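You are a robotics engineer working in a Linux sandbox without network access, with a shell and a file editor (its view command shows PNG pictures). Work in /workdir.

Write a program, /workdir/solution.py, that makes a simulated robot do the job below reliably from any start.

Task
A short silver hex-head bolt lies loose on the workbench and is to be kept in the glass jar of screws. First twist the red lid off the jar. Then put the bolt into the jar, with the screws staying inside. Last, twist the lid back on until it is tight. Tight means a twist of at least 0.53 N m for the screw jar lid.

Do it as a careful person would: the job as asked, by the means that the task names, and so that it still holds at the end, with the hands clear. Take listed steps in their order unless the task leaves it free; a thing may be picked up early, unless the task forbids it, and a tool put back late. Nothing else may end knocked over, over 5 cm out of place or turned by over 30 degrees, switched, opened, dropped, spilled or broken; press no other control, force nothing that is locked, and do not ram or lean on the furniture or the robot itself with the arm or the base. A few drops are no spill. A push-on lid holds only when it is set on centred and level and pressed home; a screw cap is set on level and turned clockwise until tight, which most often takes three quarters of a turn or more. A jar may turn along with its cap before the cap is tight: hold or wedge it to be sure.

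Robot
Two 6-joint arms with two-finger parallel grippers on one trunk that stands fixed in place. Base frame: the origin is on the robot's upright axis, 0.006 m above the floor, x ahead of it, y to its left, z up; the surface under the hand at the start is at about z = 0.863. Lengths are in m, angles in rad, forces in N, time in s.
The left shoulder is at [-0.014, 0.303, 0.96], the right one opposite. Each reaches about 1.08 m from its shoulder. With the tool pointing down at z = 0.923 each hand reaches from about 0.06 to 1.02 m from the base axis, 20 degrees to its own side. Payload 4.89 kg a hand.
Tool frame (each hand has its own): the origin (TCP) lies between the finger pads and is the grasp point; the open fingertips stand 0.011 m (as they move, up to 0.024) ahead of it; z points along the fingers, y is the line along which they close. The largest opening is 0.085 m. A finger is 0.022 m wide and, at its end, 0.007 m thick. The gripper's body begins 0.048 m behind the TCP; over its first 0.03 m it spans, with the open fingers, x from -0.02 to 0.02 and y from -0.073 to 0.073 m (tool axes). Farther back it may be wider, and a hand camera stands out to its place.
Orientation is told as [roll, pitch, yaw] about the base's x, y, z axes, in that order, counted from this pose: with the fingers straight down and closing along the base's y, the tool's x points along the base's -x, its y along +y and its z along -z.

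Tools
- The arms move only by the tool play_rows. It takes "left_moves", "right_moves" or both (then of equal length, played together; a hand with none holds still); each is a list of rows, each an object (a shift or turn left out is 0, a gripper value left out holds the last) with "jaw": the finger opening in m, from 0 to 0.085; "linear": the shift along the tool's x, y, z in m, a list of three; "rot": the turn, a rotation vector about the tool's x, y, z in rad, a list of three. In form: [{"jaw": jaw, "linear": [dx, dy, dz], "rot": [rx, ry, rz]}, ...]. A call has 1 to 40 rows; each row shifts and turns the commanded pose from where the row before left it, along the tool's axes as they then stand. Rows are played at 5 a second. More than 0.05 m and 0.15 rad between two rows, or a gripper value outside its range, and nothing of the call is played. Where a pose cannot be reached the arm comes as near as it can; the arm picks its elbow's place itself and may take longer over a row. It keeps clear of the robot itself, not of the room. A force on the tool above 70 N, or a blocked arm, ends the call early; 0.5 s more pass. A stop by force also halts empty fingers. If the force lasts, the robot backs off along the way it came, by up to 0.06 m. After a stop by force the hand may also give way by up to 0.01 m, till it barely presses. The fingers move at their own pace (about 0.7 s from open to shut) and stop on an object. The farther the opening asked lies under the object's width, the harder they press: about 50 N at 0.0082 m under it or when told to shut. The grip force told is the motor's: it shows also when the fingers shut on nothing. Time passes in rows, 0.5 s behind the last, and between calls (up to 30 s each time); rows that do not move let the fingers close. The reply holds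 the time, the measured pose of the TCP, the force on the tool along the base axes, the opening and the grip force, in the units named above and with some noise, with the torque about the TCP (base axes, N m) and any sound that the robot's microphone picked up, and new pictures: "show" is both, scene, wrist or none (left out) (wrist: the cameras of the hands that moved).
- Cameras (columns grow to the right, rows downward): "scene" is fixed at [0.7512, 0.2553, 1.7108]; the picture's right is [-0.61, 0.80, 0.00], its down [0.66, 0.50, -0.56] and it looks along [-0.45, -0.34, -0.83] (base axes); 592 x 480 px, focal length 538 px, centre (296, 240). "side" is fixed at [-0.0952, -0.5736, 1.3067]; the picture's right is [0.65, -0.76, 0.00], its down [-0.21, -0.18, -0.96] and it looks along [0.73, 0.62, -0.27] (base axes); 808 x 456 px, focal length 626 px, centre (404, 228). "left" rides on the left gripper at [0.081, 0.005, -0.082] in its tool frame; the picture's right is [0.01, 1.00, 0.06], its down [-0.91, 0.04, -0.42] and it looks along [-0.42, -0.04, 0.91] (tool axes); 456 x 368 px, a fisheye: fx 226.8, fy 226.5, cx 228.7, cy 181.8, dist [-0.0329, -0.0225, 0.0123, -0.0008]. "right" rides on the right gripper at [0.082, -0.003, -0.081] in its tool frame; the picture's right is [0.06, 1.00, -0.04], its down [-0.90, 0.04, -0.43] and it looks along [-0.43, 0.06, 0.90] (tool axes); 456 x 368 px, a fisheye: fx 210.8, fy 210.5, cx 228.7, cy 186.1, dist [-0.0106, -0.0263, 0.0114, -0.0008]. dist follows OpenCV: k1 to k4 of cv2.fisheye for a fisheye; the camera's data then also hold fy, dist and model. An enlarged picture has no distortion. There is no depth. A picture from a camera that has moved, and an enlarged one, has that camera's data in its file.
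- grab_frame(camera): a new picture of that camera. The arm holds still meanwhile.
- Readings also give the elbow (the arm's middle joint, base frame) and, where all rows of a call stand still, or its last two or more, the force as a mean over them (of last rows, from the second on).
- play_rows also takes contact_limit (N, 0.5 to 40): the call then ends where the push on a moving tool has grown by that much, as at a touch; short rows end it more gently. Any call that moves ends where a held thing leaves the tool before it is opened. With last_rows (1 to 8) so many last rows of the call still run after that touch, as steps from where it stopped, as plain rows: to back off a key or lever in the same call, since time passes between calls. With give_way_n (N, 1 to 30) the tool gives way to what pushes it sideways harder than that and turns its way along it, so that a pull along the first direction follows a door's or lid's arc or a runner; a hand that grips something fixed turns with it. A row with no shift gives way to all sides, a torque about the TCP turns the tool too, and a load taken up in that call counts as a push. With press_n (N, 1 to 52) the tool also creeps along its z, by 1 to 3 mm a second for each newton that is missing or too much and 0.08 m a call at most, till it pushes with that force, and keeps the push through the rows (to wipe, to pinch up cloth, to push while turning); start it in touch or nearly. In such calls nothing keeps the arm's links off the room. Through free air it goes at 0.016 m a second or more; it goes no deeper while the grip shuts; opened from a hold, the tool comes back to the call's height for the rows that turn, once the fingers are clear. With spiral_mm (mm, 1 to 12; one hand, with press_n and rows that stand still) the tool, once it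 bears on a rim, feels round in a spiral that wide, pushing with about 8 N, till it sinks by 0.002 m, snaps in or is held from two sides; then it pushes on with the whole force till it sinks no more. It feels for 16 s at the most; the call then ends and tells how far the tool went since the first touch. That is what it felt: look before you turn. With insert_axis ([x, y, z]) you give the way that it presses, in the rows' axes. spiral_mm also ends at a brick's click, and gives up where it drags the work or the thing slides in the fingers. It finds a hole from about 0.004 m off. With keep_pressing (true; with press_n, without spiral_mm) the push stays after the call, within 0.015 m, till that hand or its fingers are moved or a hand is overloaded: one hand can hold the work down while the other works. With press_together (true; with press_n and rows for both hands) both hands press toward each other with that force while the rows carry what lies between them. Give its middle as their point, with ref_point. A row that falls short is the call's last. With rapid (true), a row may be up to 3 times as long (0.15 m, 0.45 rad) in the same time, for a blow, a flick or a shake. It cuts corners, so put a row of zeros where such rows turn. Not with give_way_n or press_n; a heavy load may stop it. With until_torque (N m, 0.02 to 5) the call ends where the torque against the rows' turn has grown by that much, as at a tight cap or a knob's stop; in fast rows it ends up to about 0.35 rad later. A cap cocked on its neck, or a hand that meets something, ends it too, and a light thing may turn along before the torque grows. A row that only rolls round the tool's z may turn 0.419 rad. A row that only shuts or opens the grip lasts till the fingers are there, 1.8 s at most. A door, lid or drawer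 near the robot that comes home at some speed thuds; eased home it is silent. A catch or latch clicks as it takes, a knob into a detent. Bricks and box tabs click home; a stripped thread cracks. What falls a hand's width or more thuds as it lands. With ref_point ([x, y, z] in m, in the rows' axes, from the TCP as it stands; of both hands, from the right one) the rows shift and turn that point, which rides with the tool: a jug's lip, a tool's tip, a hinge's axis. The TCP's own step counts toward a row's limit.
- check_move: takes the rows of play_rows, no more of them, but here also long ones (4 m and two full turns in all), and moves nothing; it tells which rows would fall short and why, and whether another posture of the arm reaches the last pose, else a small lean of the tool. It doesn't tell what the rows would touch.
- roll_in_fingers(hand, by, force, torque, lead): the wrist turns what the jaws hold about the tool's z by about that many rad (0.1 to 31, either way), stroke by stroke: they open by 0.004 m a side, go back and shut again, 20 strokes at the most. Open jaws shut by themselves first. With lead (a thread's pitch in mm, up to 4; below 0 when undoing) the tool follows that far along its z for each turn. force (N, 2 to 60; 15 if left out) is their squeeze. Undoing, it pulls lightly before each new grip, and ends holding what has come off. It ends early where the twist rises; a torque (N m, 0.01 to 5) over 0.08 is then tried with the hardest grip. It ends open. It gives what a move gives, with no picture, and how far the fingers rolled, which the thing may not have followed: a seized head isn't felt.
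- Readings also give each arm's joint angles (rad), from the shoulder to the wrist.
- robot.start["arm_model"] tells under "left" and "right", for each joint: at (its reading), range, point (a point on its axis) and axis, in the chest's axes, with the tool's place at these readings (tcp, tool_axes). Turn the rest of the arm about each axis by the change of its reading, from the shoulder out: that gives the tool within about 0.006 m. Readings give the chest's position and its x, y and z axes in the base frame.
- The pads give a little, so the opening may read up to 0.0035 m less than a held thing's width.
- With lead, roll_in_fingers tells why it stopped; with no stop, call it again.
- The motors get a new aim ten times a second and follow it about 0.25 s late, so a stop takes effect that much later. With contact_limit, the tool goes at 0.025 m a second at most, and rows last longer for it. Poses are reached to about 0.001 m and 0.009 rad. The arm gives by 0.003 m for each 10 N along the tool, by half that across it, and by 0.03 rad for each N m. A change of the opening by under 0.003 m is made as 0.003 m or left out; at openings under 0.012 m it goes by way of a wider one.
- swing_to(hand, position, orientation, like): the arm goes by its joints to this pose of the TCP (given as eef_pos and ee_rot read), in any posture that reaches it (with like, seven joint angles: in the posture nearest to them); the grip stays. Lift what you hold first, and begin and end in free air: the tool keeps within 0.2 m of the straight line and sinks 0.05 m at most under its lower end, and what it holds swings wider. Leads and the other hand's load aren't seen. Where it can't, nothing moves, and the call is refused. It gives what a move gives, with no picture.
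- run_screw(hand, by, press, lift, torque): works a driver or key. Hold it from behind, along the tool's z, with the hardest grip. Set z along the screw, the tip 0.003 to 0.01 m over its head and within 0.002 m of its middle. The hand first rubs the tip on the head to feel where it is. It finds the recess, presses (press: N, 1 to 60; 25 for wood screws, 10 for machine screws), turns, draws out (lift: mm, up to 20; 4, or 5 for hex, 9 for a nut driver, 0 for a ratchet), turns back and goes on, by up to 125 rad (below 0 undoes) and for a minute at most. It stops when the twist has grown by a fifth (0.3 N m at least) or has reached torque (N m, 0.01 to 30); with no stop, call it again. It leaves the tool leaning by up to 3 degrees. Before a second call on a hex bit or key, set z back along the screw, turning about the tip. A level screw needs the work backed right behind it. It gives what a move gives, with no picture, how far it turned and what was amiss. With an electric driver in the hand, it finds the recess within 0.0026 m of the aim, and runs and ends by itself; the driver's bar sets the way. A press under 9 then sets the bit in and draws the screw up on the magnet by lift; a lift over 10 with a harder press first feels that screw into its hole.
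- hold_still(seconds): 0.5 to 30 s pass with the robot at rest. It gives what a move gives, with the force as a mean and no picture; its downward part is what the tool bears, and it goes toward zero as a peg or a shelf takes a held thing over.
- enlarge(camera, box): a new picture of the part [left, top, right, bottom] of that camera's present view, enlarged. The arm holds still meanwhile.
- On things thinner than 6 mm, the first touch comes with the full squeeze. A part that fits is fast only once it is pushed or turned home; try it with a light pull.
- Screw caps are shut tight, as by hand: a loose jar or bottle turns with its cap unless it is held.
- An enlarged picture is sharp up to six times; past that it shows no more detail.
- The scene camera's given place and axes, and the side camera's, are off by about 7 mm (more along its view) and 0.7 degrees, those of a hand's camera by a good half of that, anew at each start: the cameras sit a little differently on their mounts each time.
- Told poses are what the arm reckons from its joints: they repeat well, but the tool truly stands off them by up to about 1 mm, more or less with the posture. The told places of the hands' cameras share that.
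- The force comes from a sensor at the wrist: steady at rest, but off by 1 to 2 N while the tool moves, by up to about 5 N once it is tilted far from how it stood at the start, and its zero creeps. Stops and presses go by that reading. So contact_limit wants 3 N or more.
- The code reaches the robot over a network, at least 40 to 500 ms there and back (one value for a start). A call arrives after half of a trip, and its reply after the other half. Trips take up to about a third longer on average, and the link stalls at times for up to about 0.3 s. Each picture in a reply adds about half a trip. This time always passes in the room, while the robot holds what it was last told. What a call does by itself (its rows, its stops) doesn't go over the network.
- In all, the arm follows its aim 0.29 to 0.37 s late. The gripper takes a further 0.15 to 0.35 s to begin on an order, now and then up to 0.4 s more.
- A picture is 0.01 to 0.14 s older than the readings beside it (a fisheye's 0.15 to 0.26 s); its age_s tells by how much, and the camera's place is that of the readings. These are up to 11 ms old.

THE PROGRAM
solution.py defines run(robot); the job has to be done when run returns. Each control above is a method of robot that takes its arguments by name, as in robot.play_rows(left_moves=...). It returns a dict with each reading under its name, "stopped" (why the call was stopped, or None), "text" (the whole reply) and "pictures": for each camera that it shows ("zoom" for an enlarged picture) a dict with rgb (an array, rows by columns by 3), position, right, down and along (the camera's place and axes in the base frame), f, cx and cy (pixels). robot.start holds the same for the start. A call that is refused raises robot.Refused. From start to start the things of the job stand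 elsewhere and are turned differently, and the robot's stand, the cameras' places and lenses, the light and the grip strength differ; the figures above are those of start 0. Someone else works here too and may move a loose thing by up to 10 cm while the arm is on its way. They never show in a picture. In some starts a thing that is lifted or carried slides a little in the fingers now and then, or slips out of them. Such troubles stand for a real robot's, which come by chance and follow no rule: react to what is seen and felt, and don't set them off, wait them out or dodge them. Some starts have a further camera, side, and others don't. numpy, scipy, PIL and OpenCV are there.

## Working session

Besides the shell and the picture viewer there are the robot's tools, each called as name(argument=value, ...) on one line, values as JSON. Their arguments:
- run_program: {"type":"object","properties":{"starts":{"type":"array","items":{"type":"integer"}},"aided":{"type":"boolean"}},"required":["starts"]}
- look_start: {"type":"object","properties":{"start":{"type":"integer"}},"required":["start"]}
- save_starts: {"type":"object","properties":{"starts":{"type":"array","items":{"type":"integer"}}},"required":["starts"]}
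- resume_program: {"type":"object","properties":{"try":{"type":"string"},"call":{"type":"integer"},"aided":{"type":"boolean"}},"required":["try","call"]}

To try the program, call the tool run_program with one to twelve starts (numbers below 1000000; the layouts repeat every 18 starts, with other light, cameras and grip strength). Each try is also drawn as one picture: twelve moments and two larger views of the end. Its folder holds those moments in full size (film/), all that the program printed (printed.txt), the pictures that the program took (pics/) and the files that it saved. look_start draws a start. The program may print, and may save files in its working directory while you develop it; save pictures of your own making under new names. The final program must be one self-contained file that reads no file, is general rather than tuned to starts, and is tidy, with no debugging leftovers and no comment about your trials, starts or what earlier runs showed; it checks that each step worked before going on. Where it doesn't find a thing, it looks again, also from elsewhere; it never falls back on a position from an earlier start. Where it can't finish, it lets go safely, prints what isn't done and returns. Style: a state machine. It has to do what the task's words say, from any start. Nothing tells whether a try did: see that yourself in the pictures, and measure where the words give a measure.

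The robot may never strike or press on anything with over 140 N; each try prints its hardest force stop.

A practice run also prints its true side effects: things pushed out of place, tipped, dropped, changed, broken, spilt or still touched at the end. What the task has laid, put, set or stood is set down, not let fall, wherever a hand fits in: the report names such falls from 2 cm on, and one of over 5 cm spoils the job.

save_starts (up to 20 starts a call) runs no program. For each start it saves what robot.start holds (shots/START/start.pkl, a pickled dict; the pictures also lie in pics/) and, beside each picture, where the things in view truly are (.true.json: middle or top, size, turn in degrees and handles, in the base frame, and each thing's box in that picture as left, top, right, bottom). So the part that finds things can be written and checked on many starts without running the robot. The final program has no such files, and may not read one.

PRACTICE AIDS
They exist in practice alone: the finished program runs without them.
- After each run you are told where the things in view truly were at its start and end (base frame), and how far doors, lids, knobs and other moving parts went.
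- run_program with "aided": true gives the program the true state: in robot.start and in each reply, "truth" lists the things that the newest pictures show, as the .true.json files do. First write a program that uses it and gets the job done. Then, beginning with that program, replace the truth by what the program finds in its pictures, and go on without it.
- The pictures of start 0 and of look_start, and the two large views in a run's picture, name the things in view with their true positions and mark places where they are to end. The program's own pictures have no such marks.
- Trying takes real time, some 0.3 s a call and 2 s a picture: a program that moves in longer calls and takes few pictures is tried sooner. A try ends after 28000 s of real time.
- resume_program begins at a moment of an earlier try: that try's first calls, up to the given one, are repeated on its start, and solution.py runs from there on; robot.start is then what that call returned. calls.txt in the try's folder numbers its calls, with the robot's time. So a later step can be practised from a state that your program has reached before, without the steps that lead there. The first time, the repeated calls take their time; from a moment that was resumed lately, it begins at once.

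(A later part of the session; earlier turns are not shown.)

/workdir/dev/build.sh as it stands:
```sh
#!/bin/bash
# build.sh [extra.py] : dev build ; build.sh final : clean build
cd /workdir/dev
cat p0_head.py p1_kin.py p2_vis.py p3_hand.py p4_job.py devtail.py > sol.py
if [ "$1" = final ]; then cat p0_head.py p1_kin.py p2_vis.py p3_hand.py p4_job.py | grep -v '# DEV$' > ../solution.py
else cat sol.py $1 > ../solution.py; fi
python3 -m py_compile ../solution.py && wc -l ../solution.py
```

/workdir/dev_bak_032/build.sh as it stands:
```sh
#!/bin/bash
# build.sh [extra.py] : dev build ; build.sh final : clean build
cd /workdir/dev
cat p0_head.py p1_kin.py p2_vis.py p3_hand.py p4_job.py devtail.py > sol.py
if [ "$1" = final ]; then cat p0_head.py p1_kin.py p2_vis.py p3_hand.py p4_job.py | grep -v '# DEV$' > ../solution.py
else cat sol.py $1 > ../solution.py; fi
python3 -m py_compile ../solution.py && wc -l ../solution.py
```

run_program(starts=[1008,1010,1012,1016,1017,1018,1020,1022,1023,1024,1025,1027])

```text
start 1008: the program ran to its end; ended at 310 s after 163 calls; force stops 0; side effects: none; picture: runs/033_start1008/film.png
truly, at the start (base frame, m): screw jar middle [0.507, -0.188, 0.912], turned -164.0 degrees; short hex bolt middle [0.499, 0.186, 0.871], turned 39.0 degrees; screw jar lid middle [0.507, -0.188, 0.957], turned -164.0 degrees; cordless screwdriver bit middle [0.73, -0.43, 1.028], turned to -0.0 degrees (shut 0.0, open 360.0); cork sanding block middle [0.606, -0.359, 0.879], turned 10.0 degrees; pine block middle [0.646, -0.259, 0.883], turned -6.0 degrees; oak block middle [0.657, -0.169, 0.883], turned 2.0 degrees; beech block middle [0.646, -0.079, 0.883], turned 4.0 degrees; joiner mallet middle [0.791, 0.012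, 0.891], turned 175.0 degrees; wooden smoothing plane middle [0.666, -0.559, 0.918], turned 95.0 degrees; nailing block middle [0.666, 0.321, 0.888], turned 90.0 degrees
truly, at the end (base frame, m): screw jar middle [0.506, -0.19, 0.912], turned -165.0 degrees; short hex bolt middle [0.504, -0.187, 0.894], turned 55.0 degrees; screw jar lid middle [0.506, -0.19, 0.957], turned -129.0 degrees; pine block middle [0.646, -0.259, 0.883], turned -6.0 degrees; oak block middle [0.657, -0.169, 0.883], turned 2.0 degrees; beech block middle [0.646, -0.079, 0.883], turned 4.0 degrees; cork sanding block middle [0.606, -0.359, 0.879], turned 10.0 degrees; cordless screwdriver bit middle [0.73, -0.43, 1.028], turned to -0.0 degrees (shut 0.0, open 360.0); copper nail middle [0.666, 0.356, 0.926], slid to 0.0 (shut 0.0, open 0.021); joiner mallet middle [0.791, 0.012, 0.891], turned 175.0 degrees; nailing block middle [0.666, 0.321, 0.888], turned 90.0 degrees
truly, parts that move: cordless screwdriver bit turns from 0 (shut) to 360 (open) degrees: -0 at the start, -0 to -0 on the way, -0 at the end; steel nail slides from 0 (shut) to 21 (open) mm: 0 at the start, 0 to 0 on the way, 0 at the end; copper nail slides from 0 (shut) to 21 (open) mm: 0 at the start, 0 to 0 on the way, 0 at the end; cordless screwdriver trigger slides from 0 (shut) to 8 (open) mm: -0 at the start, -0 to -0 on the way, -0 at the end; joiner bench bit drawer slides from 0 (shut) to 336 (open) mm: 0 at the start, 0 to 0 on the way, 0 at the end; joiner bench fixings drawer slides from 0 (shut) to 336 (open) mm: 0 at the start, 0 to 0 on the way, 0 at the end; joiner bench marking drawer slides from 0 (shut) to 336 (open) mm: 0 at the start, 0 to 0 on the way, 0 at the end; walnut peg slides from 0 (shut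) to 21 (open) mm: 0 at the start, 0 to 0 on the way, 0 at the end
Done: the bolt is in the jar and the lid is tight.

start 1010: the program ran to its end; ended at 266 s after 126 calls; force stops 0; side effects: none; picture: runs/033_start1010/film.png
truly, at the start (base frame, m): screw jar middle [0.501, 0.032, 0.92], turned 70.0 degrees; short hex bolt middle [0.677, 0.156, 0.88], turned 160.0 degrees; screw jar lid middle [0.501, 0.032, 0.965], turned 70.0 degrees
truly, at the end (base frame, m): screw jar middle [0.5, 0.032, 0.92], turned 67.0 degrees; short hex bolt middle [0.499, 0.042, 0.901], turned 148.0 degrees; screw jar lid middle [0.5, 0.032, 0.965], turned 118.0 degrees; beech block middle [0.806, 0.039, 0.891], turned 10.0 degrees; oak block middle [0.815, -0.05, 0.891], turned 8.0 degrees
truly, parts that move: joiner bench bit drawer slides from 0 (shut) to 336 (open) mm: 0 at the start, 0 to 0 on the way, 0 at the end; cordless screwdriver bit turns from 0 (shut) to 360 (open) degrees: -0 at the start, -0 to -0 on the way, -0 at the end; joiner bench fixings drawer slides from 0 (shut) to 336 (open) mm: 0 at the start, 0 to 0 on the way, 0 at the end; joiner bench marking drawer slides from 0 (shut) to 336 (open) mm: 0 at the start, 0 to 0 on the way, 0 at the end; steel nail slides from 0 (shut) to 21 (open) mm: 0 at the start, 0 to 0 on the way, 0 at the end; copper nail slides from 0 (shut) to 21 (open) mm: 0 at the start, 0 to 0 on the way, 0 at the end
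Done: the bolt is in the jar and the lid is tight.

start 1012: the program ran to its end; ended at 334 s after 182 calls; force stops 0; side effects: none; picture: runs/033_start1012/film.png
truly, at the start (base frame, m): screw jar middle [0.486, -0.072, 0.916], turned -137.0 degrees; short hex bolt middle [0.624, 0.118, 0.875], turned 141.0 degrees; cordless screwdriver bit middle [0.729, -0.412, 1.032], turned to -0.0 degrees (shut 0.0, open 360.0); cork sanding block middle [0.608, -0.336, 0.883], turned 8.0 degrees; pine block middle [0.651, -0.238, 0.887], turned -7.0 degrees; screw jar lid middle [0.486, -0.072, 0.961], turned -137.0 degrees; oak block middle [0.654, -0.148, 0.887], turned 0.0 degrees; wooden smoothing plane middle [0.661, -0.538, 0.922], turned 93.0 degrees; cordless screwdriver trigger middle [0.851, -0.488, 0.988], slid to -0.0 (shut 0.0, open 0.008); cordless screwdriver middle [0.837, -0.479, 0.963], turned 148.0 degrees; beech block middle [0.658, -0.058, 0.887], turned 2.0 degrees; steel nail middle [0.69, 0.306, 0.93], slid to 0.0 (shut 0.0, open 0.021); cordless drill bit middle [0.701, -0.682, 1.032], turned to 0.0 degrees (shut 0.0, open 360.0); wood screws box middle [0.989, -0.305, 1.242], turned -98.0 degrees; cabinet rasp middle [0.828, -0.335, 0.88], turned 0.0 degrees; copper nail middle [0.692, 0.376, 0.93], slid to 0.0 (shut 0.0, open 0.021)
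truly, at the end (base frame, m): screw jar middle [0.473, -0.079, 0.916], turned -137.0 degrees; short hex bolt middle [0.473, -0.076, 0.898], turned 114.0 degrees; screw jar lid middle [0.473, -0.079, 0.961], turned -87.0 degrees; oak block middle [0.654, -0.148, 0.887], turned 0.0 degrees; beech block middle [0.658, -0.058, 0.887], turned 2.0 degrees; pine block middle [0.651, -0.238, 0.887], turned -7.0 degrees; cork sanding block middle [0.608, -0.336, 0.883], turned 8.0 degrees; joiner mallet middle [0.806, 0.029, 0.895], turned 173.0 degrees; steel nail middle [0.69, 0.306, 0.93], slid to 0.0 (shut 0.0, open 0.021); copper nail middle [0.692, 0.376, 0.93], slid to 0.0 (shut 0.0, open 0.021); cordless screwdriver bit middle [0.729, -0.412, 1.032], turned to -0.0 degrees (shut 0.0, open 360.0)
truly, parts that move: cordless screwdriver bit turns from 0 (shut) to 360 (open) degrees: -0 at the start, -0 to -0 on the way, -0 at the end; cordless screwdriver trigger slides from 0 (shut) to 8 (open) mm: -0 at the start, -0 to -0 on the way, -0 at the end; steel nail slides from 0 (shut) to 21 (open) mm: 0 at the start, 0 to 0 on the way, 0 at the end; cordless drill bit turns from 0 (shut) to 360 (open) degrees: 0 at the start, 0 to 0 on the way, 0 at the end; copper nail slides from 0 (shut) to 21 (open) mm: 0 at the start, 0 to 0 on the way, 0 at the end; joiner bench bit drawer slides from 0 (shut) to 336 (open) mm: 0 at the start, 0 to 0 on the way, 0 at the end; joiner bench marking drawer slides from 0 (shut) to 336 (open) mm: 0 at the start, 0 to 0 on the way, 0 at the end; walnut peg slides from 0 (shut) to 21 (open) mm: 0 at the start, 0 to 0 on the way, 0 at the end
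Done: the bolt is in the jar and the lid is tight.

start 1016: the program ran to its end; ended at 304 s after 145 calls; force stops 0; side effects: none; picture: runs/033_start1016/film.png
truly, at the start (base frame, m): screw jar middle [0.399, -0.143, 0.918], turned 90.0 degrees; short hex bolt middle [0.488, -0.045, 0.877], turned 70.0 degrees; screw jar lid middle [0.399, -0.143, 0.963], turned 90.0 degrees; cordless screwdriver bit middle [0.684, -0.433, 1.034], turned to -0.0 degrees (shut 0.0, open 360.0); cork sanding block middle [0.562, -0.359, 0.885], turned 9.0 degrees; pine block middle [0.592, -0.257, 0.889], turned 4.0 degrees; oak block middle [0.588, -0.168, 0.889], turned 2.0 degrees; beech block middle [0.61, -0.08, 0.889], turned 2.0 degrees; wooden smoothing plane middle [0.617, -0.56, 0.924], turned 94.0 degrees
truly, at the end (base frame, m): screw jar middle [0.398, -0.144, 0.918], turned 88.0 degrees; short hex bolt middle [0.391, -0.138, 0.898], turned 91.0 degrees; screw jar lid middle [0.398, -0.144, 0.963], turned 178.0 degrees; oak block middle [0.588, -0.168, 0.889], turned 2.0 degrees; pine block middle [0.592, -0.257, 0.889], turned 4.0 degrees; beech block middle [0.61, -0.08, 0.889], turned 2.0 degrees; steel nail middle [0.639, 0.284, 0.931], slid to 0.0 (shut 0.0, open 0.021); copper nail middle [0.641, 0.354, 0.931], slid to 0.0 (shut 0.0, open 0.021); cork sanding block middle [0.562, -0.359, 0.885], turned 9.0 degrees; nailing block middle [0.64, 0.319, 0.894], turned 89.0 degrees
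truly, parts that move: cordless screwdriver bit turns from 0 (shut) to 360 (open) degrees: -0 at the start, -0 to -0 on the way, -0 at the end; steel nail slides from 0 (shut) to 21 (open) mm: 0 at the start, 0 to 0 on the way, 0 at the end; copper nail slides from 0 (shut) to 21 (open) mm: 0 at the start, 0 to 0 on the way, 0 at the end; joiner bench bit drawer slides from 0 (shut) to 336 (open) mm: 0 at the start, 0 to 0 on the way, 0 at the end; joiner bench fixings drawer slides from 0 (shut) to 336 (open) mm: 0 at the start, 0 to 0 on the way, 0 at the end
Done: the bolt is in the jar and the lid is tight.

start 1017: the program ran to its end; ended at 392 s after 194 calls; force stops 0; side effects: none; picture: runs/033_start1017/film.png
truly, at the start (base frame, m): screw jar middle [0.595, -0.142, 0.91], turned 152.0 degrees; short hex bolt middle [0.415, 0.299, 0.869], turned 176.0 degrees; screw jar lid middle [0.595, -0.142, 0.955], turned 152.0 degrees; steel nail middle [0.694, 0.382, 0.924], slid to 0.0 (shut 0.0, open 0.021); cork sanding block middle [0.703, -0.265, 0.877], turned 16.0 degrees; cordless screwdriver bit middle [0.833, -0.323, 1.026], turned to -0.0 degrees (shut 0.0, open 360.0); copper nail middle [0.686, 0.452, 0.924], slid to 0.0 (shut 0.0, open 0.021); pine block middle [0.732, -0.162, 0.881], turned 1.0 degrees; nailing block middle [0.69, 0.417, 0.886], turned 96.0 degrees; beech block middle [0.713, 0.017, 0.881], turned 10.0 degrees; joiner mallet middle [0.847, 0.123, 0.889], turned -179.0 degrees; oak block middle [0.711, -0.07, 0.881], turned 9.0 degrees; cross-pein hammer middle [0.839, 0.267, 0.873], turned -171.0 degrees
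truly, at the end (base frame, m): screw jar middle [0.595, -0.142, 0.91], turned 153.0 degrees; short hex bolt middle [0.468, 0.223, 0.869], turned 162.0 degrees; screw jar lid middle [0.488, -0.047, 0.869], turned -68.0 degrees; pine block middle [0.732, -0.162, 0.881], turned 1.0 degrees; cork sanding block middle [0.703, -0.265, 0.877], turned 16.0 degrees; oak block middle [0.711, -0.07, 0.881], turned 9.0 degrees; beech block middle [0.713, 0.017, 0.881], turned 10.0 degrees; cordless screwdriver bit middle [0.833, -0.323, 1.026], turned to -0.0 degrees (shut 0.0, open 360.0); steel nail middle [0.694, 0.382, 0.924], slid to 0.0 (shut 0.0, open 0.021); wooden smoothing plane middle [0.784, -0.458, 0.916], turned 101.0 degrees; copper nail middle [0.686, 0.452, 0.924], slid to 0.0 (shut 0.0, open 0.021); joiner mallet middle [0.847, 0.123, 0.889], turned -179.0 degrees
truly, parts that move: steel nail slides from 0 (shut) to 21 (open) mm: 0 at the start, 0 to 0 on the way, 0 at the end; cordless screwdriver bit turns from 0 (shut) to 360 (open) degrees: -0 at the start, -0 to -0 on the way, -0 at the end; copper nail slides from 0 (shut) to 21 (open) mm: 0 at the start, 0 to 0 on the way, 0 at the end; cordless screwdriver trigger slides from 0 (shut) to 8 (open) mm: -0 at the start, -0 to -0 on the way, -0 at the end; joiner bench bit drawer slides from 0 (shut) to 336 (open) mm: 0 at the start, 0 to 0 on the way, 0 at the end; joiner bench fixings drawer slides from 0 (shut) to 336 (open) mm: 0 at the start, 0 to 0 on the way, 0 at the end
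Stopped because the step 'locate bolt' keeps failing. Not done: putting the bolt in, tightening the lid.

start 1018: the program ran to its end; ended at 260 s after 130 calls; force stops 0; side effects: none; picture: runs/033_start1018/film.png
truly, at the start (base frame, m): screw jar middle [0.456, -0.045, 0.926], turned 46.0 degrees; short hex bolt middle [0.597, 0.288, 0.885], turned 163.0 degrees; screw jar lid middle [0.456, -0.045, 0.971], turned 46.0 degrees; pine block middle [0.733, -0.21, 0.897], turned -9.0 degrees; cork sanding block middle [0.687, -0.307, 0.893], turned 7.0 degrees; oak block middle [0.738, -0.12, 0.897], turned -2.0 degrees; cordless screwdriver bit middle [0.806, -0.386, 1.042], turned to -0.0 degrees (shut 0.0, open 360.0); beech block middle [0.783, -0.034, 0.897], turned -3.0 degrees; panel pins box middle [0.967, -0.206, 1.252], turned -89.0 degrees
truly, at the end (base frame, m): screw jar middle [0.456, -0.045, 0.926], turned 45.0 degrees; short hex bolt middle [0.458, -0.036, 0.906], turned 124.0 degrees; screw jar lid middle [0.456, -0.045, 0.971], turned 86.0 degrees; oak block middle [0.738, -0.12, 0.897], turned -2.0 degrees; pine block middle [0.733, -0.21, 0.897], turned -9.0 degrees; cork sanding block middle [0.687, -0.307, 0.893], turned 7.0 degrees
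truly, parts that move: cordless screwdriver bit turns from 0 (shut) to 360 (open) degrees: -0 at the start, -0 to -0 on the way, -0 at the end; joiner bench bit drawer slides from 0 (shut) to 336 (open) mm: 0 at the start, 0 to 0 on the way, 0 at the end; steel nail slides from 0 (shut) to 21 (open) mm: 0 at the start, 0 to 0 on the way, 0 at the end; copper nail slides from 0 (shut) to 21 (open) mm: 0 at the start, 0 to 0 on the way, 0 at the end; joiner bench marking drawer slides from 0 (shut) to 336 (open) mm: 0 at the start, 0 to 0 on the way, 0 at the end; walnut peg slides from 0 (shut) to 21 (open) mm: 0 at the start, 0 to 0 on the way, 0 at the end
Done: the bolt is in the jar and the lid is tight.

start 1020: the program ran to its end; ended at 425 s after 213 calls; force stops 0; side effects: none; picture: runs/033_start1020/film.png
truly, at the start (base frame, m): screw jar middle [0.484, -0.305, 0.911], turned 177.0 degrees; short hex bolt middle [0.592, 0.239, 0.87], turned -109.0 degrees; screw jar lid middle [0.484, -0.305, 0.956], turned 177.0 degrees
truly, at the end (base frame, m): screw jar middle [0.477, -0.303, 0.911], turned 176.0 degrees; short hex bolt middle [0.468, -0.307, 0.886], turned -101.0 degrees; screw jar lid middle [0.477, -0.303, 0.956], turned -143.0 degrees; cork sanding block middle [0.675, -0.431, 0.878], turned 6.0 degrees; pine block middle [0.723, -0.334, 0.882], turned -10.0 degrees; oak block middle [0.729, -0.244, 0.882], turned -3.0 degrees; beech block middle [0.736, -0.155, 0.882], turned 0.0 degrees
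truly, parts that move: cordless screwdriver bit turns from 0 (shut) to 360 (open) degrees: -0 at the start, -0 to -0 on the way, -0 at the end; joiner bench fixings drawer slides from 0 (shut) to 336 (open) mm: 0 at the start, 0 to 0 on the way, 0 at the end; steel nail slides from 0 (shut) to 21 (open) mm: 0 at the start, 0 to 0 on the way, 0 at the end; copper nail slides from 0 (shut) to 21 (open) mm: 0 at the start, 0 to 0 on the way, 0 at the end; walnut peg slides from 0 (shut) to 21 (open) mm: 0 at the start, 0 to 0 on the way, 0 at the end; zinc hinge screw head turns from 0 (shut) to 2880 (open) degrees: 0 at the start, 0 to 0 on the way, 0 at the end
Done: the bolt is in the jar and the lid is tight.

start 1022: the program ran to its end; ended at 378 s after 173 calls; force stops 0; side effects: none; picture: runs/033_start1022/film.png
truly, at the start (base frame, m): screw jar middle [0.51, 0.02, 0.927], turned 69.0 degrees; short hex bolt middle [0.487, 0.269, 0.886], turned -173.0 degrees; steel nail middle [0.787, 0.298, 0.94], slid to 0.0 (shut 0.0, open 0.021); copper nail middle [0.783, 0.368, 0.94], slid to 0.0 (shut 0.0, open 0.021); screw jar lid middle [0.51, 0.02, 0.972], turned 69.0 degrees; nailing block middle [0.785, 0.333, 0.903], turned 93.0 degrees
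truly, at the end (base frame, m): screw jar middle [0.509, 0.02, 0.927], turned 68.0 degrees; short hex bolt middle [0.504, 0.035, 0.905], turned -164.0 degrees; screw jar lid middle [0.509, 0.02, 0.972], turned 117.0 degrees; beech block middle [0.79, -0.068, 0.898], turned 7.0 degrees; oak block middle [0.795, -0.158, 0.898], turned 5.0 degrees
truly, parts that move: steel nail slides from 0 (shut) to 21 (open) mm: 0 at the start, 0 to 0 on the way, 0 at the end; copper nail slides from 0 (shut) to 21 (open) mm: 0 at the start, 0 to 0 on the way, 0 at the end; joiner bench bit drawer slides from 0 (shut) to 336 (open) mm: 0 at the start, 0 to 0 on the way, 0 at the end; joiner bench marking drawer slides from 0 (shut) to 336 (open) mm: 0 at the start, 0 to 0 on the way, 0 at the end
Done: the bolt is in the jar and the lid is tight.

start 1023: the program ran to its end; ended at 287 s after 130 calls; force stops 0; side effects: none; picture: runs/033_start1023/film.png
truly, at the start (base frame, m): screw jar middle [0.502, -0.105, 0.926], turned -56.0 degrees; short hex bolt middle [0.558, -0.004, 0.885], turned 56.0 degrees; screw jar lid middle [0.502, -0.105, 0.971], turned -56.0 degrees; pine block middle [0.804, -0.351, 0.897], turned -6.0 degrees; cork sanding block middle [0.764, -0.451, 0.893], turned 10.0 degrees; oak block middle [0.805, -0.261, 0.897], turned 1.0 degrees
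truly, at the end (base frame, m): screw jar middle [0.502, -0.105, 0.926], turned -56.0 degrees; short hex bolt middle [0.51, -0.108, 0.903], turned -57.0 degrees; screw jar lid middle [0.502, -0.105, 0.971], turned -4.0 degrees; beech block middle [0.805, -0.171, 0.897], turned 4.0 degrees
truly, parts that move: steel nail slides from 0 (shut) to 21 (open) mm: 0 at the start, 0 to 0 on the way, 0 at the end; joiner bench bit drawer slides from 0 (shut) to 336 (open) mm: 0 at the start, 0 to 0 on the way, 0 at the end; copper nail slides from 0 (shut) to 21 (open) mm: 0 at the start, 0 to 0 on the way, 0 at the end; joiner bench marking drawer slides from 0 (shut) to 336 (open) mm: 0 at the start, 0 to 0 on the way, 0 at the end; walnut peg slides from 0 (shut) to 21 (open) mm: 0 at the start, 0 to 0 on the way, 0 at the end
Done: the bolt is in the jar and the lid is tight.

start 1024: the program ran to its end; ended at 277 s after 140 calls; force stops 0; side effects: none; picture: runs/033_start1024/film.png
truly, at the start (base frame, m): screw jar middle [0.56, -0.172, 0.923], turned -73.0 degrees; short hex bolt middle [0.562, 0.063, 0.882], turned 147.0 degrees; cordless screwdriver bit middle [0.757, -0.52, 1.039], turned to -0.0 degrees (shut 0.0, open 360.0); screw jar lid middle [0.56, -0.172, 0.968], turned -73.0 degrees; cork sanding block middle [0.641, -0.437, 0.89], turned 4.0 degrees; pine block middle [0.69, -0.341, 0.894], turned -11.0 degrees; oak block middle [0.699, -0.252, 0.894], turned -4.0 degrees
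truly, at the end (base frame, m): screw jar middle [0.559, -0.17, 0.923], turned -72.0 degrees; short hex bolt middle [0.558, -0.163, 0.905], turned 115.0 degrees; screw jar lid middle [0.559, -0.17, 0.968], turned -23.0 degrees; beech block middle [0.689, -0.151, 0.894], turned -17.0 degrees; oak block middle [0.699, -0.252, 0.894], turned -4.0 degrees; pine block middle [0.69, -0.341, 0.894], turned -11.0 degrees; cork sanding block middle [0.641, -0.437, 0.89], turned 4.0 degrees; joiner mallet middle [0.861, -0.086, 0.902], turned 169.0 degrees; cordless screwdriver bit middle [0.757, -0.52, 1.039], turned to -0.0 degrees (shut 0.0, open 360.0)
truly, parts that move: cordless screwdriver bit turns from 0 (shut) to 360 (open) degrees: -0 at the start, -0 to -0 on the way, -0 at the end; steel nail slides from 0 (shut) to 21 (open) mm: 0 at the start, 0 to 0 on the way, 0 at the end; joiner bench bit drawer slides from 0 (shut) to 336 (open) mm: 0 at the start, 0 to 0 on the way, 0 at the end; copper nail slides from 0 (shut) to 21 (open) mm: 0 at the start, 0 to 0 on the way, 0 at the end
Done: the bolt is in the jar and the lid is tight.

start 1025: the program ran to its end; ended at 342 s after 171 calls; force stops 0; side effects: none; picture: runs/033_start1025/film.png
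truly, at the start (base frame, m): screw jar middle [0.501, -0.148, 0.925], turned 141.0 degrees; short hex bolt middle [0.631, 0.212, 0.884], turned 176.0 degrees; screw jar lid middle [0.501, -0.148, 0.97], turned 141.0 degrees; oak block middle [0.654, -0.161, 0.896], turned 2.0 degrees; pine block middle [0.677, -0.253, 0.896], turned -9.0 degrees; steel nail middle [0.731, 0.29, 0.939], slid to 0.0 (shut 0.0, open 0.021); beech block middle [0.655, -0.073, 0.896], turned 2.0 degrees; cork sanding block middle [0.631, -0.35, 0.892], turned 6.0 degrees
truly, at the end (base frame, m): screw jar middle [0.5, -0.148, 0.925], turned 141.0 degrees; short hex bolt middle [0.495, -0.146, 0.904], turned 94.0 degrees; screw jar lid middle [0.5, -0.148, 0.97], turned -177.0 degrees; oak block middle [0.654, -0.161, 0.896], turned 2.0 degrees; beech block middle [0.655, -0.073, 0.896], turned 2.0 degrees; pine block middle [0.677, -0.253, 0.896], turned -9.0 degrees; cork sanding block middle [0.631, -0.35, 0.892], turned 6.0 degrees; cordless screwdriver bit middle [0.75, -0.429, 1.041], turned to -0.0 degrees (shut 0.0, open 360.0); joiner mallet middle [0.779, 0.018, 0.991], turned -9.0 degrees
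truly, parts that move: steel nail slides from 0 (shut) to 21 (open) mm: 0 at the start, 0 to 0 on the way, 0 at the end; cordless screwdriver bit turns from 0 (shut) to 360 (open) degrees: -0 at the start, -0 to -0 on the way, -0 at the end; joiner bench bit drawer slides from 0 (shut) to 336 (open) mm: 0 at the start, 0 to 0 on the way, 0 at the end; joiner bench fixings drawer slides from 0 (shut) to 336 (open) mm: 0 at the start, 0 to 0 on the way, 0 at the end; copper nail slides from 0 (shut) to 21 (open) mm: 0 at the start, 0 to 0 on the way, 0 at the end; joiner bench marking drawer slides from 0 (shut) to 336 (open) mm: 0 at the start, 0 to 0 on the way, 0 at the end; walnut peg slides from 0 (shut) to 21 (open) mm: 0 at the start, 0 to 0 on the way, 0 at the end; zinc hinge screw head turns from 0 (shut) to 2880 (open) degrees: 0 at the start, 0 to 0 on the way, 0 at the end
Done: the bolt is in the jar and the lid is tight.

start 1027: the program ran to its end; ended at 266 s after 124 calls; force stops 0; side effects: none; picture: runs/033_start1027/film.png
truly, at the start (base frame, m): screw jar middle [0.42, -0.247, 0.925], turned 34.0 degrees; short hex bolt middle [0.459, 0.03, 0.884], turned 51.0 degrees; screw jar lid middle [0.42, -0.247, 0.97], turned 34.0 degrees; beech block middle [0.611, -0.125, 0.896], turned -1.0 degrees; cordless screwdriver bit middle [0.663, -0.482, 1.041], turned to -0.0 degrees (shut 0.0, open 360.0); joiner mallet middle [0.764, -0.047, 0.904], turned 170.0 degrees; oak block middle [0.603, -0.215, 0.896], turned -3.0 degrees; cork sanding block middle [0.546, -0.4, 0.892], turned 5.0 degrees; cross-pein hammer middle [0.783, 0.095, 0.888], turned 178.0 degrees; wooden smoothing plane middle [0.588, -0.605,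 0.931], turned 90.0 degrees; nailing block middle [0.666, 0.272, 0.901], turned 85.0 degrees; cordless drill bit middle [0.621, -0.751, 1.041], turned to 0.0 degrees (shut 0.0, open 360.0); pine block middle [0.595, -0.304, 0.896], turned -11.0 degrees
truly, at the end (base frame, m): screw jar middle [0.42, -0.247, 0.925], turned 34.0 degrees; short hex bolt middle [0.428, -0.243, 0.906], turned 51.0 degrees; screw jar lid middle [0.42, -0.247, 0.97], turned 84.0 degrees; oak block middle [0.603, -0.215, 0.896], turned -3.0 degrees; pine block middle [0.595, -0.304, 0.896], turned -11.0 degrees; cork sanding block middle [0.546, -0.4, 0.892], turned 5.0 degrees; beech block middle [0.611, -0.125, 0.896], turned -1.0 degrees; cordless screwdriver bit middle [0.663, -0.482, 1.041], turned to -0.0 degrees (shut 0.0, open 360.0); copper nail middle [0.669, 0.307, 0.939], slid to 0.0 (shut 0.0, open 0.021); nailing block middle [0.666, 0.272, 0.901], turned 85.0 degrees
truly, parts that move: cordless screwdriver bit turns from 0 (shut) to 360 (open) degrees: -0 at the start, -0 to -0 on the way, -0 at the end; cordless drill bit turns from 0 (shut) to 360 (open) degrees: 0 at the start, 0 to 0 on the way, 0 at the end; copper nail slides from 0 (shut) to 21 (open) mm: 0 at the start, 0 to 0 on the way, 0 at the end; steel nail slides from 0 (shut) to 21 (open) mm: 0 at the start, 0 to 0 on the way, 0 at the end; joiner bench bit drawer slides from 0 (shut) to 336 (open) mm: 0 at the start, 0 to 0 on the way, 0 at the end; joiner bench fixings drawer slides from 0 (shut) to 336 (open) mm: 0 at the start, 0 to 0 on the way, 0 at the end; joiner bench marking drawer slides from 0 (shut) to 336 (open) mm: 0 at the start, 0 to 0 on the way, 0 at the end
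Done: the bolt is in the jar and the lid is tight.
```

```bash
cd /workdir/runs/033_start1017 && ls; cat printed.txt; wc -l calls.txt; sed -n 55,130p calls.txt | cut -c1-170; ls pics | tr '\n' ' '
```

```text
calls.txt
film
film.png
pics
printed.txt
solution.py
Stopped because the step 'locate bolt' keeps failing. Not done: putting the bolt in, tightening the lid.
194 calls.txt
55 129.7 s enlarge
56 132.5 s play_rows
57 136.6 s play_rows
58 139.3 s play_rows
59 142.6 s play_rows
60 143.8 s play_rows
61 145.9 s play_rows
62 148.0 s play_rows
63 149.6 s play_rows
64 155.4 s play_rows
65 155.8 s grab_frame
66 156.2 s enlarge
67 157.2 s grab_frame
68 157.7 s grab_frame
69 158.7 s enlarge
70 161.2 s play_rows
71 161.6 s grab_frame
72 162.0 s enlarge
73 168.3 s play_rows
74 171.0 s play_rows
75 174.4 s play_rows
76 175.5 s play_rows
77 177.6 s play_rows
78 179.1 s play_rows
79 180.6 s play_rows
80 183.3 s play_rows
81 185.4 s play_rows
82 185.7 s grab_frame
83 186.2 s grab_frame
84 189.8 s play_rows
85 191.3 s play_rows
86 191.7 s grab_frame
87 192.2 s enlarge
88 196.0 s play_rows
89 197.7 s play_rows
90 198.1 s grab_frame
91 198.6 s enlarge
92 200.8 s play_rows
93 201.1 s grab_frame
94 201.6 s enlarge
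95 206.2 s play_rows
96 208.5 s play_rows
97 209.6 s play_rows
98 211.5 s play_rows
99 213.5 s play_rows
100 215.0 s play_rows
101 217.8 s play_rows
102 218.1 s grab_frame
103 218.6 s enlarge
104 222.1 s play_rows
105 224.1 s play_rows
106 225.3 s play_rows
107 227.2 s play_rows
108 229.4 s play_rows
109 231.0 s play_rows
110 233.8 s play_rows
111 234.1 s grab_frame
112 234.5 s enlarge
113 238.1 s play_rows
114 240.2 s play_rows
115 241.3 s play_rows
116 243.3 s play_rows
117 245.2 s play_rows
118 246.8 s play_rows
119 249.5 s play_rows
120 249.9 s grab_frame
121 250.4 s enlarge
122 253.8 s play_rows
123 256.2 s play_rows
124 257.4 s play_rows
125 259.3 s play_rows
126 261.2 s play_rows
127 262.7 s play_rows
128 265.6 s play_rows
129 265.9 s grab_frame
130 266.4 s enlarge
000_left.json 000_left.png 000_right.json 000_right.png 000_scene.json 000_scene.png 000_side.json 000_side.png 001_scene.json 001_scene.png 002_left.json 002_left.png 003_right.json 003_right.png 004_zoom.json 004_zoom.png 008_right.json 008_right.png 009_zoom.json 009_zoom.png 012_right.json 012_right.png 013_zoom.json 013_zoom.png 016_right.json 016_right.png 017_zoom.json 017_zoom.png 028_scene.json 028_scene.png 029_right.json 029_right.png 033_right.json 033_right.png 039_left.json 039_left.png 040_zoom.json 040_zoom.png 043_left.json 043_left.png 044_zoom.json 044_zoom.png 046_left.json 046_left.png 047_zoom.json 047_zoom.png 066_left.json 066_left.png 067_zoom.json 067_zoom.png 071_left.json 071_left.png 072_zoom.json 072_zoom.png 085_left.json 085_left.png 086_zoom.json 086_zoom.png 088_scene.json 088_scene.png 089_left.json 089_left.png 090_zoom.json 090_zoom.png 092_left.json 092_left.png 093_zoom.json 093_zoom.png 105_scene.json 105_scene.png 106_left.json 106_left.png 109_left.json 109_left.png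 110_zoom.json 110_zoom.png 114_left.json 114_left.png 115_zoom.json 115_zoom.png 117_left.json 117_left.png 118_zoom.json 118_zoom.png 127_left.json 127_left.png 128_zoom.json 128_zoom.png 137_left.json 137_left.png 139_zoom.json 139_zoom.png 148_left.json 148_left.png 149_zoom.json 149_zoom.png 158_left.json 158_left.png 159_zoom.json 159_zoom.png 168_left.json 168_left.png 169_zoom.json 169_zoom.png 179_left.json 179_left.png 180_zoom.json 180_zoom.png 190_left.json 190_left.png 191_zoom.json 191_zoom.png 200_left.json 200_left.png 201_zoom.json 201_zoom.png 210_left.json 210_left.png 211_zoom.json 211_zoom.png 
```

View /workdir/runs/033_start1017/film.png

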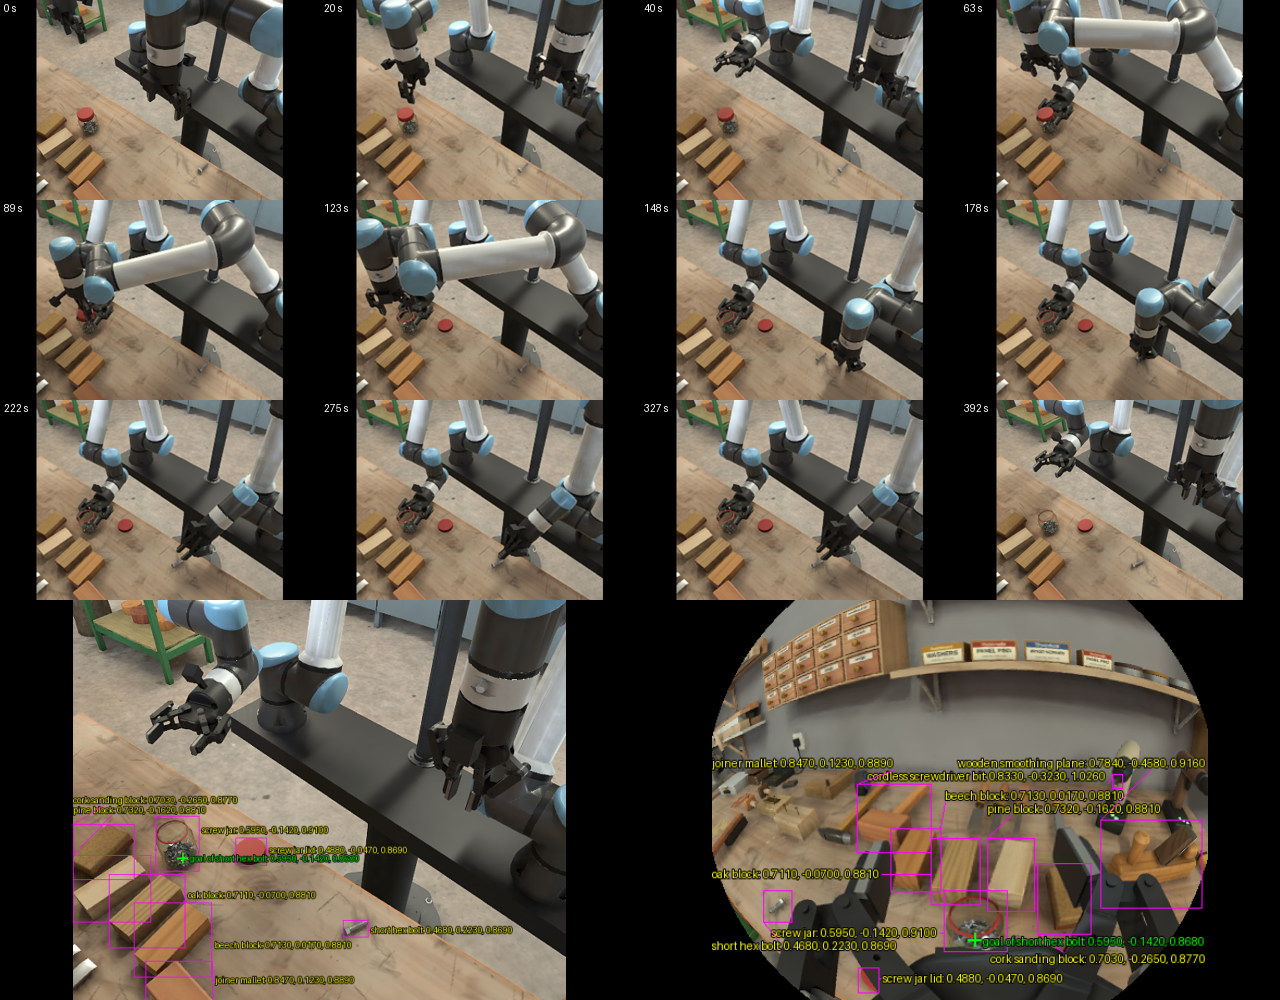

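```bash
cd /workdir/dev && cp ../solution.py /workdir/final_033.py && ./build.sh && cat ../lg ../pv.py devtail.py
```

```text
1572 ../solution.py
#!/bin/bash
# lg RUN START [v] : short log
d=/workdir/runs/$(printf %03d $((10#$1)))_start$2
if [ "$3" = v ]; then sed -E 's/ +jar\[/ J[/; s/stopped in row ([0-9]+) \([a-z]+ hand\): the force on the tool changed[^J]*/TOUCH\1 /; s/, /,/g; s/([^0-9])0\./\1./g' $d/log.txt | cut -c1-250; else grep -v '^  \.' $d/log.txt | sed -E 's/ +jar\[[^]]*\][^ ]*//; s/, /,/g; s/ +/ /g; s/([^0-9])0\./\1./g' | cut -c1-200; fi
import sys,pickle,cv2,numpy as np
# pv.py COLS H run:start:filter ... ; filter = comma list of call numbers or state name
cols,H=int(sys.argv[1]),int(sys.argv[2]); ims=[]
for a in sys.argv[3:]:
    r,s,f=a.split(':'); V=pickle.load(open(f'/workdir/runs/{int(r):03d}_start{s}/views.pkl','rb'))
    for n,st,cam,c,d,t in V:
        if (f[0].isdigit() and str(n) in f.split(',')) or (st==f and c=='zoom'):
            im=cv2.imdecode(d['rgb'],1)[...,::-1]; k=H/max(im.shape[:2]); im=cv2.resize(im,None,fx=k,fy=k,interpolation=cv2.INTER_AREA)
            o=np.zeros((H,H,3),np.uint8); o[:im.shape[0],:im.shape[1]]=im[:H,:H]
            cv2.putText(o,f'{s}#{n} {cam}',(2,14),0,.5,(255,255,255),1); ims.append(o)
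while len(ims)%cols: ims.append(ims[0]*0)
cv2.imwrite('/workdir/pics/m.png',np.vstack([np.hstack(ims[i:i+cols]) for i in range(0,len(ims),cols)]))


import pickle, time, traceback
np.set_printoptions(precision=4, suppress=True, linewidth=220)
_LOG = []
_R = [None]
def note(*a):
    _LOG.append(' '.join(f'{x:.4f}' if isinstance(x, (float, np.floating)) else str(x) for x in a))
    if a[0] == 'STATE' and _R[0]:
        _R[0].state = a[1]; _LOG[-1] += f'  #{_R[0].n} t={_R[0].clock} ' + _R[0].short()
class Spy:
    def __init__(self, robot):
        self.robot, self.start, self.Refused = robot, robot.start, robot.Refused
        self.truth, self.n, self.clock, self.state, self.views = {}, 0, 0, '', []
        self.see(robot.start)
    def see(self, r):
        for t in r.get('truth') or []: self.truth[t['name']] = t
    def short(self):
        return ' '.join(f"{n[-4:]}{t['centre']}y{t['yaw']:.0f}t{t['tilt']}" for n, t in self.truth.items() if 'jar' in n or 'bolt' in n)
    def __getattr__(self, name):
        def call(**kw):
            try:
                r = getattr(self.robot, name)(**kw)
            except self.Refused as e:
                _LOG.append(f'  !REFUSED {name} {e}'); raise
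            self.n += 1; self.see(r); self.clock = r.get('clock', self.clock)
            if name in ('play_rows', 'swing_to'):
                s = kw.get('hand') or ('left' if 'left_moves' in kw else 'right')
                ex = {k: v for k, v in r.items() if k not in self.start and k != 'truth' and 'mean' not in k and 'allow' not in k and 'stopped' not in k}
                _LOG.append(f"  .{self.n} {self.clock} {s[0]} n{len(kw.get(s + '_moves', []))} {r[s + '_eef_pos']} q6 {r[s + '_joint angles'][6]} w{r[s + '_gripper_width']} g{r[s + '_grasp_force']} f{r[s + '_force']} tz{r[s + '_ft_torque'][2]} {(r['stopped'] or '')[:110]} {self.short()}")
                if ex or (r['stopped'] and 'as was asked' not in r['stopped'] and 'torque grew' not in r['stopped']): _LOG.append(f"  !EXTRA #{self.n} {ex} {r['stopped']}")
            for c, v in (r.get('pictures') or {}).items():
                self.views.append((self.n, self.state, kw.get('camera'), c, {**v, 'rgb': cv2.imencode('.png', v['rgb'])[1]}, dict(self.truth)))
            return r
        return call
def run(robot):
    spy = _R[0] = Spy(robot); t = time.process_time()
    try:
        globals().get('dev_job', Job)(spy).run()
    except Exception:
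        _LOG.append('!CRASH ' + traceback.format_exc()); print(_LOG[-1])
    note('STATE', 'end'); note('cpu', time.process_time() - t)
    open('log.txt', 'w').write('\n'.join(_LOG) + '\n'); pickle.dump(spy.views, open('views.pkl', 'wb'))
```

run_program(starts=[1017], aided=true)

```text
start 1017: the program ran to its end; ended at 411 s after 186 calls; force stops 0; side effects: none; picture: runs/034_start1017/film.png
truly, at the start (base frame, m): screw jar middle [0.595, -0.142, 0.91], turned 152.0 degrees; short hex bolt middle [0.415, 0.299, 0.869], turned 176.0 degrees; screw jar lid middle [0.595, -0.142, 0.955], turned 152.0 degrees; steel nail middle [0.694, 0.382, 0.924], slid to 0.0 (shut 0.0, open 0.021); cork sanding block middle [0.703, -0.265, 0.877], turned 16.0 degrees; cordless screwdriver bit middle [0.833, -0.323, 1.026], turned to -0.0 degrees (shut 0.0, open 360.0); copper nail middle [0.686, 0.452, 0.924], slid to 0.0 (shut 0.0, open 0.021); pine block middle [0.732, -0.162, 0.881], turned 1.0 degrees; nailing block middle [0.69, 0.417, 0.886], turned 96.0 degrees; beech block middle [0.713, 0.017, 0.881], turned 10.0 degrees; joiner mallet middle [0.847, 0.123, 0.889], turned -179.0 degrees; oak block middle [0.711, -0.07, 0.881], turned 9.0 degrees; cross-pein hammer middle [0.839, 0.267, 0.873], turned -171.0 degrees
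truly, at the end (base frame, m): screw jar middle [0.595, -0.142, 0.91], turned 153.0 degrees; short hex bolt middle [0.582, -0.138, 0.904], turned 155.0 degrees; screw jar lid middle [0.595, -0.142, 0.955], turned -176.0 degrees; pine block middle [0.732, -0.162, 0.881], turned 1.0 degrees; cork sanding block middle [0.703, -0.265, 0.877], turned 16.0 degrees; oak block middle [0.711, -0.07, 0.881], turned 9.0 degrees; beech block middle [0.713, 0.017, 0.881], turned 10.0 degrees; cordless screwdriver bit middle [0.833, -0.323, 1.026], turned to -0.0 degrees (shut 0.0, open 360.0); steel nail middle [0.694, 0.382, 0.924], slid to 0.0 (shut 0.0, open 0.021); wooden smoothing plane middle [0.784, -0.458, 0.916], turned 101.0 degrees; copper nail middle [0.686, 0.452, 0.924], slid to 0.0 (shut 0.0, open 0.021); joiner mallet middle [0.847, 0.123, 0.889], turned -179.0 degrees
truly, parts that move: steel nail slides from 0 (shut) to 21 (open) mm: 0 at the start, 0 to 0 on the way, 0 at the end; cordless screwdriver bit turns from 0 (shut) to 360 (open) degrees: -0 at the start, -0 to -0 on the way, -0 at the end; copper nail slides from 0 (shut) to 21 (open) mm: 0 at the start, 0 to 0 on the way, 0 at the end; cordless screwdriver trigger slides from 0 (shut) to 8 (open) mm: -0 at the start, -0 to -0 on the way, -0 at the end; joiner bench bit drawer slides from 0 (shut) to 336 (open) mm: 0 at the start, 0 to 0 on the way, 0 at the end; joiner bench fixings drawer slides from 0 (shut) to 336 (open) mm: 0 at the start, 0 to 0 on the way, 0 at the end
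Done: the bolt is in the jar and the lid is tight.
```

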